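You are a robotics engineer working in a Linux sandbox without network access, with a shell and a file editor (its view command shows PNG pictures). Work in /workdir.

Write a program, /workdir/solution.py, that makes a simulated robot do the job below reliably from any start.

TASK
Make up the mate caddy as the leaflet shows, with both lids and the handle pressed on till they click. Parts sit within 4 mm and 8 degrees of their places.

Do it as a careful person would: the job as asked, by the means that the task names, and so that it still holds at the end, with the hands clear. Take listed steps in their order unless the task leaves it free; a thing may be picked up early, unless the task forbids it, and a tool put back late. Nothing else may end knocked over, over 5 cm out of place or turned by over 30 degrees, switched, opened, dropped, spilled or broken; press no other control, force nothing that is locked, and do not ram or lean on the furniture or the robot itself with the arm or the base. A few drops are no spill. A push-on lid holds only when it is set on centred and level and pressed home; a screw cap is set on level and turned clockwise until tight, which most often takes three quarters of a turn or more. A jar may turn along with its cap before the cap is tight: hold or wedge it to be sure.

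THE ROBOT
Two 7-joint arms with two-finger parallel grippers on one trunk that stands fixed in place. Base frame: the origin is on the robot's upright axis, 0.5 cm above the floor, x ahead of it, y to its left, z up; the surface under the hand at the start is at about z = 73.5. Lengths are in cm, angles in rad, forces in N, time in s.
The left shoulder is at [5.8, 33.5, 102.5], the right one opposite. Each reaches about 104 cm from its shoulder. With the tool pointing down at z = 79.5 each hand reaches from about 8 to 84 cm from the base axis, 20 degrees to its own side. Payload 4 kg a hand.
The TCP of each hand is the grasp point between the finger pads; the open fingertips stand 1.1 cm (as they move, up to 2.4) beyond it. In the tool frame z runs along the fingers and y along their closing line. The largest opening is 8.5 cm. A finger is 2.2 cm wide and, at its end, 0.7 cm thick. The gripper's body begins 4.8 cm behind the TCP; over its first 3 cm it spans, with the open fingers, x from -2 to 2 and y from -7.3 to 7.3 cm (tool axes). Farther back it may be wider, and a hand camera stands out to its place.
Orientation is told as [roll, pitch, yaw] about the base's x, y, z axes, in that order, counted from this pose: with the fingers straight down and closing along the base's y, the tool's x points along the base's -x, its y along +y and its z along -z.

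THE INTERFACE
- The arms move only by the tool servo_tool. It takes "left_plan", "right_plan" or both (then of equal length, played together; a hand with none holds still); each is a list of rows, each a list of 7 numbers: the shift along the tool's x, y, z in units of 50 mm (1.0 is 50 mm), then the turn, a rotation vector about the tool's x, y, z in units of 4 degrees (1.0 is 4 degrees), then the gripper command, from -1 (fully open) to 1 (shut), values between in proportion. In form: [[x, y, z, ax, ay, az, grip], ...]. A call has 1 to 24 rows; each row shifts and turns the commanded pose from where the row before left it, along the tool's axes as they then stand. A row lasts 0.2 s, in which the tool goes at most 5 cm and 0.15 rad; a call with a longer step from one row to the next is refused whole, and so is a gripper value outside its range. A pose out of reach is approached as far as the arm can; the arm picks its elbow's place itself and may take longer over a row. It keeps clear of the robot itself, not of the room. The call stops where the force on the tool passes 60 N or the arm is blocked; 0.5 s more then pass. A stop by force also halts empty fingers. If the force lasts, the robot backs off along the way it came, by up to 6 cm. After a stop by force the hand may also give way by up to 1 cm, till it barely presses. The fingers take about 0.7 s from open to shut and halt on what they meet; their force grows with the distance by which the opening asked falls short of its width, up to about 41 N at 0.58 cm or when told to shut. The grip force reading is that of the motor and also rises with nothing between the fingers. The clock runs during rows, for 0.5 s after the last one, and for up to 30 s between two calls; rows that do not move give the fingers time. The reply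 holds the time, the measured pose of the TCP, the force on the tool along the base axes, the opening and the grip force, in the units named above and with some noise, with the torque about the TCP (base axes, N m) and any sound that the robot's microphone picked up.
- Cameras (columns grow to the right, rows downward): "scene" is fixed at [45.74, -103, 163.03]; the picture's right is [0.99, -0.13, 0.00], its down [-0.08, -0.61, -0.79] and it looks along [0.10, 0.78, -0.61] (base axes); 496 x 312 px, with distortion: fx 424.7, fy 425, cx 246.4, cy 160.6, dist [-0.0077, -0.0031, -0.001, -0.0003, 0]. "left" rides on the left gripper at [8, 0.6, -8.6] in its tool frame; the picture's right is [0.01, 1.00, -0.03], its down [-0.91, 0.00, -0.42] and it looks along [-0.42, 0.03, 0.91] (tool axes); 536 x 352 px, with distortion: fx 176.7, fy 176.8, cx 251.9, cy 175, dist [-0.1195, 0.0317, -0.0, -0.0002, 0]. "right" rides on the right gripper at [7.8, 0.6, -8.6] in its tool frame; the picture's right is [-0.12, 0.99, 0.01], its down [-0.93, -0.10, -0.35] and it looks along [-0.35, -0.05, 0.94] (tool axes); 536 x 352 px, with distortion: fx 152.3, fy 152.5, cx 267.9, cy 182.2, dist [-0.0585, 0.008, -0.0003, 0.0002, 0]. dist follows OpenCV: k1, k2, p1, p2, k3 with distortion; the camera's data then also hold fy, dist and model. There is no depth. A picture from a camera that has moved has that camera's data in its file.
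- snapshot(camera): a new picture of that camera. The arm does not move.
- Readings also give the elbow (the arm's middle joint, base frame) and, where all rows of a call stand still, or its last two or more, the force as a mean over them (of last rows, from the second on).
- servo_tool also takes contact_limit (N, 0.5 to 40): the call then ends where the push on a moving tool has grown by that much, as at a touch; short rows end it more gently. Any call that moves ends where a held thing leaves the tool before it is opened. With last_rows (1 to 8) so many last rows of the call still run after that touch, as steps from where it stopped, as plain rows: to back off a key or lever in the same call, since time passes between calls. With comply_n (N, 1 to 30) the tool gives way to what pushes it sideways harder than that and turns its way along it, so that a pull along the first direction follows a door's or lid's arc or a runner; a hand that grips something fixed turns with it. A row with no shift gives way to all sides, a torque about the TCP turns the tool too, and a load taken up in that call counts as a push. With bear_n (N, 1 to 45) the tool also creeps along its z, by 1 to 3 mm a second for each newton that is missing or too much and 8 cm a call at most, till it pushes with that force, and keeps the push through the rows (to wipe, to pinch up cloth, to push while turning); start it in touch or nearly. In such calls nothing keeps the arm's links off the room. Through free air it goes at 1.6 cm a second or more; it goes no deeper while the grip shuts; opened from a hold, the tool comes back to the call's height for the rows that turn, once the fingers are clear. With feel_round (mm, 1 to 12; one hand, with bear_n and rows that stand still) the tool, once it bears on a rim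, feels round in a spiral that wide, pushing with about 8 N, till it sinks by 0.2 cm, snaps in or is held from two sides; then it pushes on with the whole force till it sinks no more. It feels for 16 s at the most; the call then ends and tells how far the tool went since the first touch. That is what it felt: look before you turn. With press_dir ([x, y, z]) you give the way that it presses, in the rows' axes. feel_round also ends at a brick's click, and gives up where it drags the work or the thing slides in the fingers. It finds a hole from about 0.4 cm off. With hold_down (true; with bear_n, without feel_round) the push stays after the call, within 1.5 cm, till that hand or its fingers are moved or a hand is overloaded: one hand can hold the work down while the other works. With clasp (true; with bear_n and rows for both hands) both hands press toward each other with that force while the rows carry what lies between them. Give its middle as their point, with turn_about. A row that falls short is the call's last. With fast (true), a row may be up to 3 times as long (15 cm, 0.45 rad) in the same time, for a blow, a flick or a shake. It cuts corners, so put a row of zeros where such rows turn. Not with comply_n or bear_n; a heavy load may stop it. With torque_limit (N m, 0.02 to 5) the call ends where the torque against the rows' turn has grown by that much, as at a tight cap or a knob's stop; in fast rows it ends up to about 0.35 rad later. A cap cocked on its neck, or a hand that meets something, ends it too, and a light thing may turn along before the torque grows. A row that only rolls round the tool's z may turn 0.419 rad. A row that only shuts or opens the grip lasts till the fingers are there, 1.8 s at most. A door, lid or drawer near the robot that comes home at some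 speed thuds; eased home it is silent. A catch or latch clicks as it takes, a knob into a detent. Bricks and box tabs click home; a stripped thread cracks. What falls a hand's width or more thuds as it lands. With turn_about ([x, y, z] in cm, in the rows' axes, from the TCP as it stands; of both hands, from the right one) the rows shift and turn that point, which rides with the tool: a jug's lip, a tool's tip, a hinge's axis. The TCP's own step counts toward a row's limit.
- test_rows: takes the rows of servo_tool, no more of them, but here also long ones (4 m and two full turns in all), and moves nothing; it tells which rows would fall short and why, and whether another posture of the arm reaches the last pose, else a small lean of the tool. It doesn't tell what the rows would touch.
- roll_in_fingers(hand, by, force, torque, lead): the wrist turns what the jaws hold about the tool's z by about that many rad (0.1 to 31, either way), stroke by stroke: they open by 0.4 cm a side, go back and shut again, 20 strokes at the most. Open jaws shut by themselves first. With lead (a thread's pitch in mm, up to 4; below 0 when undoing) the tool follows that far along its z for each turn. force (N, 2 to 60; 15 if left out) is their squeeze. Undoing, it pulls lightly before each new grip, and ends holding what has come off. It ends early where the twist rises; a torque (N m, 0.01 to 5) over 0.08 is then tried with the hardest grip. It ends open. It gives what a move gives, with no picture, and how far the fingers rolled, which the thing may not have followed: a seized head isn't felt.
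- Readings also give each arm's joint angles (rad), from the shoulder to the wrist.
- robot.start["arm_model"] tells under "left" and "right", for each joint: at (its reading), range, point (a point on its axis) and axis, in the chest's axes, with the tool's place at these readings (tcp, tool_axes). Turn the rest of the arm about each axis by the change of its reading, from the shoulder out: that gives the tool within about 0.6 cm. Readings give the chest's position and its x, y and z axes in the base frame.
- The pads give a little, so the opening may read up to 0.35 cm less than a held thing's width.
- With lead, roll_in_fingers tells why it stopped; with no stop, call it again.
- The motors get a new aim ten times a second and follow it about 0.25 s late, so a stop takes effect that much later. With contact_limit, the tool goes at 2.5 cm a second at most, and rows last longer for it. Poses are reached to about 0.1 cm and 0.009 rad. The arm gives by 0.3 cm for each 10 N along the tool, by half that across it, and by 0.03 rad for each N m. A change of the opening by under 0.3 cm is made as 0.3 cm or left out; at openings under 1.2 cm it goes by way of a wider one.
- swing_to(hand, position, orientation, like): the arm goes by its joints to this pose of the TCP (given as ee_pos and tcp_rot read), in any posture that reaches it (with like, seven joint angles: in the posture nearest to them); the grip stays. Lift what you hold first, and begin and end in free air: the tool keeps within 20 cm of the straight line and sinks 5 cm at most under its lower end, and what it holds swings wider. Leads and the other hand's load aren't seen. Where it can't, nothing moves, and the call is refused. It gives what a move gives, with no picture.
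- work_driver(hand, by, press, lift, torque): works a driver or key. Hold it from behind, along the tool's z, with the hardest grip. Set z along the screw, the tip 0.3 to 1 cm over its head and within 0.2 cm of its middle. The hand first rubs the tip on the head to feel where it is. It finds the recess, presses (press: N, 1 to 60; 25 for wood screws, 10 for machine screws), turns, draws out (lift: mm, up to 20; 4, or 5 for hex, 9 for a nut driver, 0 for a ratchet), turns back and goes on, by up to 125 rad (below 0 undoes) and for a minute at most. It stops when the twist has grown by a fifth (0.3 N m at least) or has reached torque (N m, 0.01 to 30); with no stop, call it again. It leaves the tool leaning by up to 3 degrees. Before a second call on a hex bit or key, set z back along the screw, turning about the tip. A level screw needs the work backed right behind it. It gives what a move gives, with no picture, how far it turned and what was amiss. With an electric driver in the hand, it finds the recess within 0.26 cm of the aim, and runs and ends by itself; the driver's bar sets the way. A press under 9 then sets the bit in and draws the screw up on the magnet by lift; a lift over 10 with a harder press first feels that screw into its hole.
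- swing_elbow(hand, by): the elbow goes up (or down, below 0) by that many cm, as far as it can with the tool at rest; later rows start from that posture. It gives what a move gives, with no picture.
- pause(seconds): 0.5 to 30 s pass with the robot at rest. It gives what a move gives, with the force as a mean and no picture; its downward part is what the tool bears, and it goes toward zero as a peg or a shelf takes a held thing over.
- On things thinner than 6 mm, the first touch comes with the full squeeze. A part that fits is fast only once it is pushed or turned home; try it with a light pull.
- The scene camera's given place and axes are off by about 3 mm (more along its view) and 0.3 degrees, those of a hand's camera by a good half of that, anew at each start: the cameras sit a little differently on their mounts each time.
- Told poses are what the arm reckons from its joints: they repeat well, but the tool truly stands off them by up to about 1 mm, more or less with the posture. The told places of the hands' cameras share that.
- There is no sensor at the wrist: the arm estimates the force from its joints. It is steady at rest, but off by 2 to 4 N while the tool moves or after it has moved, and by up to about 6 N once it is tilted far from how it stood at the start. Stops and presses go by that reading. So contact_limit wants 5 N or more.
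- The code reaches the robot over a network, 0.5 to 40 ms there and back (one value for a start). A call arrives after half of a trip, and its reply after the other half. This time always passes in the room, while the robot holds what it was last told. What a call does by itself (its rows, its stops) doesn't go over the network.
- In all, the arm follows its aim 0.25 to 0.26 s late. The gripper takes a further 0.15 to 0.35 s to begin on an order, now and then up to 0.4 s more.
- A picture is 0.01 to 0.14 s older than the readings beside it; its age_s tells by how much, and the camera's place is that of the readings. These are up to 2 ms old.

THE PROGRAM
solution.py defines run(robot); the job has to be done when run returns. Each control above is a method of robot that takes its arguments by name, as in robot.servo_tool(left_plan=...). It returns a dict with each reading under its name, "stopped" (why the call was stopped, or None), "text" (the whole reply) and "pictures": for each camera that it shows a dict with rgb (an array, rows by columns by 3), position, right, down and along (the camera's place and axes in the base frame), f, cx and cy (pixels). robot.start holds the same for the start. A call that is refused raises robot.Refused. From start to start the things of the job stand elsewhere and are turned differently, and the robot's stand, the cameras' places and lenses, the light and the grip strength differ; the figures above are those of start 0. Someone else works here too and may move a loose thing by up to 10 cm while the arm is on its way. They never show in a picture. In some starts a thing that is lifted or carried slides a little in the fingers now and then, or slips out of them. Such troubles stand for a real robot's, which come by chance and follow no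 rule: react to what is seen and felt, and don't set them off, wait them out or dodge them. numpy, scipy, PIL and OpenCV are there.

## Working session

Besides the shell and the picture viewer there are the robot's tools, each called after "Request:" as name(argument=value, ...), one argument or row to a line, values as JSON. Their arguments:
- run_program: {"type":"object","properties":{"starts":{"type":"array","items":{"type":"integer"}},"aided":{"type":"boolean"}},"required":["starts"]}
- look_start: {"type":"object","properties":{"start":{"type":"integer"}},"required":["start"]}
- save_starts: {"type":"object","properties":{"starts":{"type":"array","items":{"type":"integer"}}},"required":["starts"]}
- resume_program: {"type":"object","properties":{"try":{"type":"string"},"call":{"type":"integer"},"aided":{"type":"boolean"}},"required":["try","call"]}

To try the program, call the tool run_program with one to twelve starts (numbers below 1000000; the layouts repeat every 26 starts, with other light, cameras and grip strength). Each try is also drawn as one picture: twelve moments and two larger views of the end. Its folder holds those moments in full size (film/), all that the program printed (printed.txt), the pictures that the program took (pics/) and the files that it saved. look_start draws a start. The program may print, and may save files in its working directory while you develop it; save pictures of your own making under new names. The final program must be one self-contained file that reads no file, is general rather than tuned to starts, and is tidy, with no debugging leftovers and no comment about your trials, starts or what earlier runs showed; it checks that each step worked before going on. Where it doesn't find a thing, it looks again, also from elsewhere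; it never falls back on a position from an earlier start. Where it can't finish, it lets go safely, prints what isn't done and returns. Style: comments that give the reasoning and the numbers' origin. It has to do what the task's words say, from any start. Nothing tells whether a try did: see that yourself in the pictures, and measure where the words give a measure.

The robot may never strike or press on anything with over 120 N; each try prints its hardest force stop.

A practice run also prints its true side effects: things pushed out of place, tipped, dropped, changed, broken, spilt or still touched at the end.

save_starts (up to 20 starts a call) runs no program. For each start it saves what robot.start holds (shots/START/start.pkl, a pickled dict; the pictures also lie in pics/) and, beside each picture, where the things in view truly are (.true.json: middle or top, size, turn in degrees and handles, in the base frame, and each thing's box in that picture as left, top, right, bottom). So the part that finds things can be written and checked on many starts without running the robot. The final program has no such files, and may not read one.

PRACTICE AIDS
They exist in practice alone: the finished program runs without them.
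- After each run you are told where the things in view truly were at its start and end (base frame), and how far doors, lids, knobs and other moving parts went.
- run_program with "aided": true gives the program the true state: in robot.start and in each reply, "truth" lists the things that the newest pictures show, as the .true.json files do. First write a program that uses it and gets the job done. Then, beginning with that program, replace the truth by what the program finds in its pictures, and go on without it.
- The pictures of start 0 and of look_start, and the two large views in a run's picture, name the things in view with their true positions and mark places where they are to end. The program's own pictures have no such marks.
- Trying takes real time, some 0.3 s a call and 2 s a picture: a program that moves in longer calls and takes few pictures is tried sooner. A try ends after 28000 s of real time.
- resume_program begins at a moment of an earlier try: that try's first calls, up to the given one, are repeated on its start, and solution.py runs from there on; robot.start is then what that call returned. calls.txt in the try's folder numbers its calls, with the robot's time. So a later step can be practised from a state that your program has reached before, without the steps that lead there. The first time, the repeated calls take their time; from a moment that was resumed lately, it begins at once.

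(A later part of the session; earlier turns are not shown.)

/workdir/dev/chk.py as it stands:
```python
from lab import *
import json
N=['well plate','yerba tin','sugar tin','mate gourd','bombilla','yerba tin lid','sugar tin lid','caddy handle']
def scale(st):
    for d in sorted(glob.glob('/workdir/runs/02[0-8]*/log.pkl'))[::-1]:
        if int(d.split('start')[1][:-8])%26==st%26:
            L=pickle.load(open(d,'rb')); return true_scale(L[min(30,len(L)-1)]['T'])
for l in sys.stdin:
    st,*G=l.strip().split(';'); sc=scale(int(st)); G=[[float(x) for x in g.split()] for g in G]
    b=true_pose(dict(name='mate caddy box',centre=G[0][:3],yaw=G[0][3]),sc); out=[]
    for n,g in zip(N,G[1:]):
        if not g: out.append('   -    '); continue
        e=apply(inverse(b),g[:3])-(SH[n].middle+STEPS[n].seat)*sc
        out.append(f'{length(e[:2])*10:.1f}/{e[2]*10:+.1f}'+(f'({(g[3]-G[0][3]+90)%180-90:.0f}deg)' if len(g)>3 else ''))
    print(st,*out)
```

Request:
run_program(
  starts=[1023,1024,1025,1026,1027,1028,1029],
)

```text
start 1023: the program ran to its end; ended at 826 s after 507 calls; force stops 0; side effects: none; picture: runs/031_start1023/film.png
truly, at the start (base frame, cm): mate caddy box middle [56.8, 1.6, 77.6], turned 165.0 degrees; well plate middle [89.2, 26.7, 76.5], turned -112.0 degrees; yerba tin middle [56.4, 20.5, 78.5], turned -55.0 degrees; sugar tin middle [61.6, 43.7, 78.5], turned 140.0 degrees; mate gourd middle [71.1, 19.7, 78.5], turned 40.0 degrees; bombilla middle [70.0, -29.5, 83.6], turned -92.0 degrees; yerba tin lid middle [46.6, -23.8, 75.9], turned 23.0 degrees; sugar tin lid middle [81.2, -5.9, 75.9], turned 46.0 degrees; caddy handle middle [74.2, -32.6, 84.4], turned 79.0 degrees
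truly, at the end (base frame, cm): mate caddy box middle [56.8, 1.5, 77.6], turned 165.0 degrees; well plate middle [56.5, 0.5, 78.5], turned 165.0 degrees; yerba tin middle [64.0, -1.5, 79.3], turned -71.0 degrees; sugar tin middle [56.9, 0.4, 79.3], turned 99.0 degrees; mate gourd middle [49.5, 2.2, 79.3], turned 10.0 degrees; bombilla middle [49.8, 8.9, 83.2], turned -46.0 degrees; yerba tin lid middle [64.0, -1.5, 84.0], turned 37.0 degrees; sugar tin lid middle [56.9, 0.4, 84.0], turned 58.0 degrees; caddy handle middle [56.5, 0.5, 84.6], turned 165.0 degrees
The caddy is made up.

start 1024: the program ran to its end; ended at 903 s after 537 calls; force stops 0; side effects: none; picture: runs/031_start1024/film.png
truly, at the start (base frame, cm): mate caddy box middle [56.9, -1.0, 76.7], turned 177.0 degrees; well plate middle [75.0, 29.1, 75.9], turned 111.0 degrees; yerba tin middle [57.4, 18.3, 77.6], turned 77.0 degrees; sugar tin middle [49.5, 43.7, 77.6], turned -36.0 degrees; mate gourd middle [41.5, 17.4, 77.6], turned 60.0 degrees; bombilla middle [63.1, -41.8, 82.6], turned -89.0 degrees; yerba tin lid middle [41.9, -36.7, 75.1], turned 24.0 degrees; sugar tin lid middle [61.5, -14.6, 75.1], turned -54.0 degrees; caddy handle middle [69.4, -39.4, 83.3], turned 126.0 degrees
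truly, at the end (base frame, cm): mate caddy box middle [57.0, -1.1, 76.7], turned 177.0 degrees; well plate middle [57.0, -2.1, 77.6], turned 177.0 degrees; yerba tin middle [64.4, -2.6, 78.3], turned 58.0 degrees; sugar tin middle [57.4, -2.2, 78.3], turned -81.0 degrees; mate gourd middle [50.1, -1.7, 78.3], turned 45.0 degrees; bombilla middle [48.8, 4.5, 82.2], turned -32.0 degrees; yerba tin lid middle [64.4, -2.6, 82.9], turned 69.0 degrees; sugar tin lid middle [57.4, -2.2, 82.9], turned -39.0 degrees; caddy handle middle [56.9, -2.1, 83.5], turned 177.0 degrees
well plate: it slipped out of the fingers
The caddy is made up.

start 1025: the program ran to its end; ended at 720 s after 449 calls; force stops 0; side effects: none; picture: runs/031_start1025/film.png
truly, at the start (base frame, cm): mate caddy box middle [68.1, -4.5, 76.9], turned -161.0 degrees; well plate middle [71.4, 34.0, 75.9], turned 105.0 degrees; yerba tin middle [41.4, 18.6, 77.8], turned -177.0 degrees; sugar tin middle [41.3, 29.5, 77.8], turned -135.0 degrees; mate gourd middle [72.9, 15.0, 77.8], turned 12.0 degrees; bombilla middle [62.9, -27.7, 82.8], turned -171.0 degrees; yerba tin lid middle [44.0, 9.0, 75.3], turned -139.0 degrees; sugar tin lid middle [52.0, -27.0, 75.3], turned 146.0 degrees; caddy handle middle [69.4, -29.8, 83.6], turned 105.0 degrees; ribbed rest middle [70.9, 34.2, 74.7], turned -93.0 degrees; parts board middle [69.2, -28.6, 76.5], turned -75.0 degrees
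truly, at the end (base frame, cm): mate caddy box middle [68.2, -4.4, 76.9], turned -161.0 degrees; well plate middle [68.6, -5.5, 77.8], turned -161.0 degrees; yerba tin middle [75.7, -3.0, 78.6], turned 151.0 degrees; sugar tin middle [69.0, -5.3, 78.6], turned -177.0 degrees; mate gourd middle [62.0, -7.7, 78.6], turned -9.0 degrees; bombilla middle [58.4, -2.3, 82.4], turned -153.0 degrees; yerba tin lid middle [75.7, -3.0, 83.2], turned -167.0 degrees; sugar tin lid middle [69.0, -5.3, 83.2], turned 163.0 degrees; caddy handle middle [68.6, -5.4, 83.8], turned -161.0 degrees
The caddy is made up.

start 1026: the program ran to its end; ended at 764 s after 482 calls; force stops 0; side effects: none; picture: runs/031_start1026/film.png
truly, at the start (base frame, cm): mate caddy box middle [57.4, 3.3, 76.1], turned 10.0 degrees; well plate middle [86.8, 20.7, 75.1], turned -107.0 degrees; yerba tin middle [65.4, 20.0, 76.9], turned -16.0 degrees; sugar tin middle [77.2, 31.9, 76.9], turned -68.0 degrees; mate gourd middle [54.7, 26.3, 76.9], turned 5.0 degrees; bombilla middle [71.9, -33.5, 81.9], turned -120.0 degrees; yerba tin lid middle [54.0, -19.6, 74.5], turned -17.0 degrees; sugar tin lid middle [62.3, -25.6, 74.5], turned 70.0 degrees; caddy handle middle [78.3, -35.5, 82.7], turned 72.0 degrees
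truly, at the end (base frame, cm): mate caddy box middle [57.4, 3.4, 76.1], turned 10.0 degrees; well plate middle [57.3, 4.5, 76.9], turned 10.0 degrees; yerba tin middle [50.1, 3.3, 77.7], turned -39.0 degrees; sugar tin middle [57.0, 4.3, 77.7], turned -92.0 degrees; mate gourd middle [64.2, 5.7, 77.7], turned -17.0 degrees; bombilla middle [66.6, -0.1, 81.5], turned -95.0 degrees; yerba tin lid middle [50.1, 3.3, 82.3], turned 10.0 degrees; sugar tin lid middle [57.0, 4.3, 82.3], turned 94.0 degrees; caddy handle middle [57.3, 4.4, 82.9], turned -170.0 degrees
mate gourd: it has been moved
The caddy is made up.

start 1027: the program ran to its end; ended at 970 s after 604 calls; force stops 0; side effects: none; picture: runs/031_start1027/film.png
truly, at the start (base frame, cm): mate caddy box middle [56.8, -13.2, 77.4], turned -140.0 degrees; well plate middle [85.0, 5.3, 75.9], turned -107.0 degrees; yerba tin middle [53.6, 2.3, 78.3], turned 129.0 degrees; sugar tin middle [71.5, 21.2, 78.3], turned 28.0 degrees; mate gourd middle [81.0, -12.7, 78.3], turned 74.0 degrees; bombilla middle [50.7, -60.9, 83.3], turned -162.0 degrees; yerba tin lid middle [73.6, -29.8, 75.8], turned 120.0 degrees; sugar tin lid middle [63.6, -37.7, 75.8], turned -87.0 degrees; caddy handle middle [57.8, -59.3, 84.0], turned 76.0 degrees; parts board middle [56.3, -60.5, 77.0], turned -106.0 degrees
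truly, at the end (base frame, cm): mate caddy box middle [56.8, -13.1, 77.4], turned -140.0 degrees; well plate middle [57.5, -13.9, 78.3], turned -140.0 degrees; yerba tin middle [63.1, -9.1, 79.1], turned 123.0 degrees; sugar tin middle [57.8, -13.7, 79.1], turned -8.0 degrees; mate gourd middle [52.4, -18.3, 79.1], turned 97.0 degrees; bombilla middle [47.1, -14.6, 82.9], turned -108.0 degrees; yerba tin lid middle [63.1, -9.1, 83.6], turned 145.0 degrees; sugar tin lid middle [57.8, -13.7, 83.6], turned -65.0 degrees; caddy handle middle [57.5, -13.9, 84.2], turned -140.0 degrees; parts board middle [56.3, -60.5, 77.0], turned -106.0 degrees
well plate: the fingers met something
bombilla: it leans in its tube
The caddy is made up.

start 1028: the program ran to its end; ended at 837 s after 512 calls; force stops 0; side effects: none; picture: runs/031_start1028/film.png
truly, at the start (base frame, cm): mate caddy box middle [48.5, -8.6, 76.6], turned 32.0 degrees; well plate middle [70.3, 8.9, 76.0], turned 99.0 degrees; yerba tin middle [42.2, 22.9, 77.4], turned -152.0 degrees; sugar tin middle [56.6, 19.4, 77.4], turned -53.0 degrees; mate gourd middle [51.5, 13.1, 77.4], turned -72.0 degrees; bombilla middle [62.1, -48.4, 82.1], turned 57.0 degrees; yerba tin lid middle [45.8, -40.9, 75.1], turned -89.0 degrees; sugar tin lid middle [79.1, -44.3, 75.1], turned 37.0 degrees; caddy handle middle [69.5, -46.0, 82.8], turned 91.0 degrees; parts board middle [67.1, -45.3, 76.2], turned -79.0 degrees
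truly, at the end (base frame, cm): mate caddy box middle [48.1, -8.8, 76.6], turned 32.0 degrees; well plate middle [47.6, -7.9, 77.4], turned 32.0 degrees; yerba tin middle [41.8, -11.6, 78.2], turned 159.0 degrees; sugar tin middle [47.4, -8.1, 78.2], turned -79.0 degrees; mate gourd middle [53.1, -4.5, 78.2], turned -105.0 degrees; bombilla middle [57.2, -8.7, 81.7], turned 103.0 degrees; yerba tin lid middle [41.8, -11.6, 82.4], turned -41.0 degrees; sugar tin lid middle [47.4, -8.1, 82.4], turned 88.0 degrees; caddy handle middle [47.6, -8.0, 83.0], turned -148.0 degrees
mate gourd: it slipped out of the fingers
The caddy is made up.

start 1029: the program ran to its end; ended at 801 s after 502 calls; force stops 0; side effects: none; picture: runs/031_start1029/film.png
truly, at the start (base frame, cm): mate caddy box middle [61.1, -11.6, 78.1], turned -94.0 degrees; well plate middle [73.8, 20.9, 76.5], turned -101.0 degrees; yerba tin middle [51.0, 14.7, 79.0], turned -1.0 degrees; sugar tin middle [75.3, 0.7, 79.0], turned 161.0 degrees; mate gourd middle [61.1, 31.0, 79.0], turned 33.0 degrees; bombilla middle [58.8, -43.5, 84.4], turned -38.0 degrees; yerba tin lid middle [47.4, -13.6, 76.4], turned 122.0 degrees; sugar tin lid middle [40.1, -31.9, 76.4], turned -142.0 degrees; caddy handle middle [65.4, -47.5, 85.2], turned 75.0 degrees
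truly, at the end (base frame, cm): mate caddy box middle [61.2, -11.7, 78.1], turned -94.0 degrees; well plate middle [62.4, -11.8, 79.0], turned -94.0 degrees; yerba tin middle [63.1, -3.9, 79.9], turned -17.0 degrees; sugar tin middle [62.5, -11.5, 79.9], turned 139.0 degrees; mate gourd middle [61.8, -19.3, 79.9], turned 134.0 degrees; bombilla middle [55.1, -20.2, 83.9], turned -10.0 degrees; yerba tin lid middle [63.1, -3.9, 84.8], turned 131.0 degrees; sugar tin lid middle [62.5, -11.5, 84.8], turned -117.0 degrees; caddy handle middle [62.4, -11.8, 85.4], turned 86.0 degrees
mate gourd: it slipped out of the fingers
The caddy is made up.
```

```bash
cd /workdir/dev; echo "mm off (level/height): plate yerba sugar gourd bombilla ylid slid handle"; python chk.py <<'E'
1016;68.8 -9.1 76.6 -10;69.0 -8.0 77.5 -10;61.5 -6.7 78.4;68.6 -7.9 78.4;76.2 -9.3 78.4;76.4 -16.0 82.3;61.5 -6.7 83.1;68.6 -7.9 83.1;69.0 -8.1 83.7 170
1017;47.3 -27.2 76.4 40;46.7 -26.4 77.3 40;41.3 -30.9 78.1;46.4 -26.6 78.1;51.7 -22.1 78.1;56.6 -25.7 81.7;41.3 -30.9 82.4;46.4 -26.6 82.4;46.7 -26.4 83.0 40
1018;61.5 8.4 77.3 -82;62.6 8.6 78.2 -82;61.7 15.9 78.9;62.5 9.0 78.9;63.5 1.9 78.9;57.5 -0.5 82.7;61.7 15.9 83.4;62.5 9.0 83.4;62.5 8.6 84.0 97
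1019;63.1 -16.9 75.8 -103;64.2 -17.1 76.7 -103;65.8 -10.2 77.4;64.3 -16.7 77.4;62.8 -23.3 77.4;56.7 -23.5 81.0;65.8 -10.2 81.7;64.3 -16.7 81.7;64.1 -17.1 82.3 77
1020;74.1 -21.8 77.2 4;74.1 -20.8 78.1 4;67.0 -21.3 78.8;73.8 -20.9 78.8;80.6 -20.2 78.8;82.4 -26.1 82.4;67.0 -21.3 83.2;73.8 -20.9 83.2;74.0 -20.8 83.7 -176
1021;48.2 -23.5 77.6 155;47.8 -24.6 78.5 156;55.1 -27.9 79.4;48.2 -24.8 79.4;41.1 -21.5 79.4;42.2 -14.7 83.5;55.1 -27.9 84.3;48.2 -24.8 84.3;47.8 -24.5 85.0 155
1022;48.9 10.7 77.8 -33;49.5 11.5 78.7 -33;43.7 15.4 79.4;49.2 11.7 79.4;55.0 7.9 79.4;52.9 2.2 83.1;43.7 15.4 83.8;49.2 11.7 83.8;49.4 11.5 84.4 -33
1023;56.8 1.5 77.6 165;56.5 0.5 78.5 165;64.0 -1.5 79.3;56.9 0.4 79.3;49.5 2.2 79.3;49.8 8.9 83.2;64.0 -1.5 84.0;56.9 0.4 84.0;56.5 0.5 84.6 165
1024;57.0 -1.1 76.7 177;57.0 -2.1 77.6 177;64.4 -2.6 78.3;57.4 -2.2 78.3;50.1 -1.7 78.3;48.8 4.5 82.2;64.4 -2.6 82.9;57.4 -2.2 82.9;56.9 -2.1 83.5 177
1025;68.2 -4.4 76.9 -161;68.6 -5.5 77.8 -161;75.7 -3.0 78.6;69.0 -5.3 78.6;62.0 -7.7 78.6;58.4 -2.3 82.4;75.7 -3.0 83.2;69.0 -5.3 83.2;68.6 -5.4 83.8 -161
1026;57.4 3.4 76.1 10;57.3 4.5 76.9 10;50.1 3.3 77.7;57.0 4.3 77.7;64.2 5.7 77.7;66.6 -0.1 81.5;50.1 3.3 82.3;57.0 4.3 82.3;57.3 4.4 82.9 -170
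1027;56.8 -13.1 77.4 -140;57.5 -13.9 78.3 -140;63.1 -9.1 79.1;57.8 -13.7 79.1;52.4 -18.3 79.1;47.1 -14.6 82.9;63.1 -9.1 83.6;57.8 -13.7 83.6;57.5 -13.9 84.2 -140
1028;48.1 -8.8 76.6 32;47.6 -7.9 77.4 32;41.8 -11.6 78.2;47.4 -8.1 78.2;53.1 -4.5 78.2;57.2 -8.7 81.7;41.8 -11.6 82.4;47.4 -8.1 82.4;47.6 -8.0 83.0 -148
1029;61.2 -11.7 78.1 -94;62.4 -11.8 79.0 -94;63.1 -3.9 79.9;62.5 -11.5 79.9;61.8 -19.3 79.9;55.1 -20.2 83.9;63.1 -3.9 84.8;62.5 -11.5 84.8;62.4 -11.8 85.4 86
E
cd ../runs/030_start1016/pics; ls *_scene.png | tr '\n' ' ' | sed 's/_scene.png//g'; cat $(ls *_scene.json | tail -1) | tr -d ' \n' | cut -c1-500
```

```text
mm off (level/height): plate yerba sugar gourd bombilla ylid slid handle
1016 0.4/-0.2(0deg) 0.7/+0.5 0.7/+0.5 1.3/+0.5 1.4/-0.0 0.7/+0.3 0.7/+0.3 0.6/+0.1(0deg)
1017 0.5/+0.5(0deg) 1.2/+0.9 0.7/+0.9 0.8/+0.9 1.1/+0.3 1.2/+0.2 0.7/+0.2 0.5/+0.5(0deg)
1018 1.1/+0.3(0deg) 2.9/-0.4 1.1/-0.4 0.8/-0.4 1.8/+0.3 2.9/+0.1 1.1/+0.1 0.6/+0.3(-1deg)
1019 1.5/+0.6(0deg) 2.5/+0.2 1.9/+0.2 2.6/+0.2 0.8/+0.5 2.5/+0.5 1.9/+0.5 0.5/+1.0(0deg)
1020 0.7/+0.5(0deg) 0.3/+0.0 1.4/+0.0 1.6/+0.0 0.2/-0.2 0.3/+0.8 1.4/+0.8 0.3/+0.2(0deg)
1021 1.1/-0.6(1deg) 1.5/-0.2 1.5/-0.2 2.1/-0.2 1.4/-0.3 1.5/-0.3 1.5/-0.3 0.8/+0.3(0deg)
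1022 0.7/+0.5(0deg) 1.9/-0.1 0.7/-0.1 0.2/-0.1 0.7/+0.5 1.9/+0.4 0.7/+0.4 0.5/+0.7(0deg)
1023 0.4/-0.2(0deg) 0.9/-0.4 0.4/-0.4 1.5/-0.4 0.3/-0.8 0.9/-0.5 0.4/-0.5 0.4/-0.6(0deg)
1024 0.7/+0.0(0deg) 0.7/-0.9 0.8/-0.9 1.5/-0.9 0.2/-0.3 0.7/-0.8 0.8/-0.8 0.6/-0.8(0deg)
1025 1.2/-0.0(0deg) 0.8/-0.1 1.0/-0.1 1.0/-0.1 0.7/-0.7 0.8/-0.2 1.0/-0.2 0.6/-0.2(0deg)
1026 1.1/-0.9(0deg) 2.2/-0.8 1.6/-0.8 1.8/-0.8 1.1/-0.9 2.2/-0.3 1.6/-0.3 0.8/-0.2(0deg)
1027 0.4/+0.1(0deg) 0.6/+0.3 0.7/+0.3 2.2/+0.3 0.4/+0.3 0.6/-0.1 0.7/-0.1 0.4/+0.0(0deg)
1028 0.8/-0.3(0deg) 0.8/+0.3 1.3/+0.3 0.5/+0.3 1.1/-0.3 0.8/-0.2 1.3/-0.2 0.3/+0.2(0deg)
1029 0.9/-0.6(0deg) 2.4/-0.0 2.0/-0.0 1.1/-0.0 1.2/-0.9 2.4/+0.1 2.0/+0.1 0.9/-0.2(0deg)
000 010 014 018 022 028 032 036 040 101 105 110 116 121 125 136 141 145 150 156 161 165 175 187 191 196 202 206 210 221 225 229 234 240 245 249 261 267 271 276 282 302 317 321 325 330 336 342 346 358 362 366 371 377 399 416 425 429 434 440 462 476 482 486 498 502 506 511 517 525 535 546 550 555 561 578 595 600 604 609 615 620 624 637 643 647 652 658 663 667 677 687 692 696 701 707 711 716 738 748 761 767 771 776 782 787 791 805 817 829 {"position":[11.7,-77.62,151.97],"right":[0.7683,-0.6401,0.0],"down":[-0.4036,-0.4844,-0.7762],"along":[0.4968,0.5963,-0.6305],"f":433.2,"cx":253.1,"cy":147.7,"fy":433.9,"dist":[0.0521,-0.0201,0.001,0.0013,0],"model":"radial","age_s":0.032}
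```

View /workdir/runs/030_start1016/film.png

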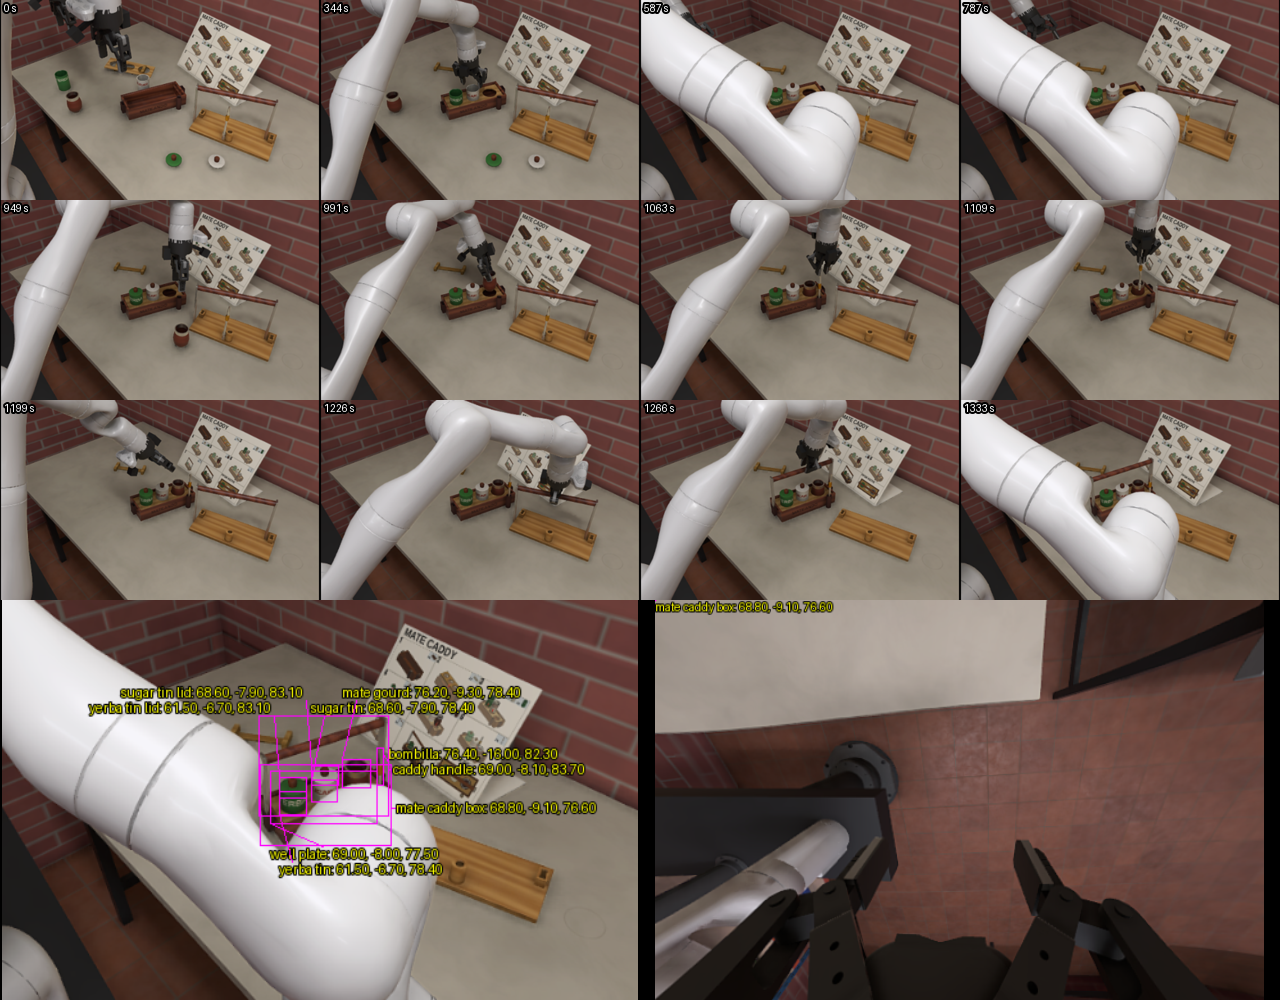

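```bash
cd /workdir; md5sum solution.py; cat dev/src/*.py | md5sum; wc -l solution.py; python3 -c "import ast;ast.parse(open('solution.py').read());print('syntax ok')"; grep -nE "open\(|truth|imwrite|pickle|np\.(load|save)|start [0-9]+" solution.py | head -20; ls runs | tail -30
```

```text
1d62f30b422b0da7b599219e5c20f1ef  solution.py
1d62f30b422b0da7b599219e5c20f1ef  -
2135 solution.py
syntax ok
028_start90
028_start91
028_start92
028_start93
029_start1004
029_start1005
029_start1006
029_start1007
029_start1008
029_start1009
029_start1010
029_start1011
029_start1012
029_start1013
029_start1014
029_start1015
030_start1016
030_start1017
030_start1018
030_start1019
030_start1020
030_start1021
030_start1022
031_start1023
031_start1024
031_start1025
031_start1026
031_start1027
031_start1028
031_start1029
```

```bash
cd /workdir; sed -n 1,60p solution.py; echo ------; cat runs/030_start1016/printed.txt | head -60
```

```text
"""Makes up the mate caddy as its leaflet shows.

The hands' cameras first look over the table. Each thing is found by its colours
and then placed exactly by fitting a model of it to the edges in the pictures;
the same fit gives the table's height, the set's size and the cameras' errors.

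Then the parts go in one by one, in the leaflet's order (see STEPS). For each,
the arm and the grasp are chosen that serve both where it stands and at its seat.
It is looked at just before it is taken, in the fingers, over its seat and after
it is let go. It is lowered till it touches; the lids and the handle are then
pressed till they are heard to click. A part that was moved, has slipped or
doesn't sit right is looked for again and its step begun afresh.
"""

import copy
import itertools
from contextlib import suppress
from dataclasses import dataclass, field
from functools import cache, cached_property, partial
from typing import Callable

import cv2
import numpy as np
from scipy.sparse import csr_matrix
from scipy.sparse.csgraph import dijkstra
from scipy.spatial import ConvexHull, cKDTree
from scipy.spatial.transform import Rotation

# ----------------------------------------------------------------------------
# Poses. A pose is a 4x4 matrix; lengths are in cm, angles in rad.
# ----------------------------------------------------------------------------

DEG = np.pi / 180
EX, EY, UP = np.eye(3)


def pose(at=(0, 0, 0), axes=None):
    m = np.eye(4)
    m[:3, 3] = at
    if axes is not None:
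        m[:3, :3] = axes
    return m


def turn(vector):
    return Rotation.from_rotvec(vector).as_matrix()


def turn_vector(axes):
    return Rotation.from_matrix(axes).as_rotvec()


def inverse(m):
    return pose(-m[:3, :3].T @ m[:3, 3], m[:3, :3].T)


def apply(m, points):
    """Carry points by one pose, or by each of a stack of poses."""
    points = np.asarray(points, float)
    if m.ndim == 2:
------
sugar tin lid: it slipped out of the fingers
mate gourd: it slipped out of the fingers
mate gourd: it slipped out of the fingers
mate gourd: it isn't where it was
mate gourd: it slipped out of the fingers
bombilla: it leans in its tube
The caddy is made up.
```

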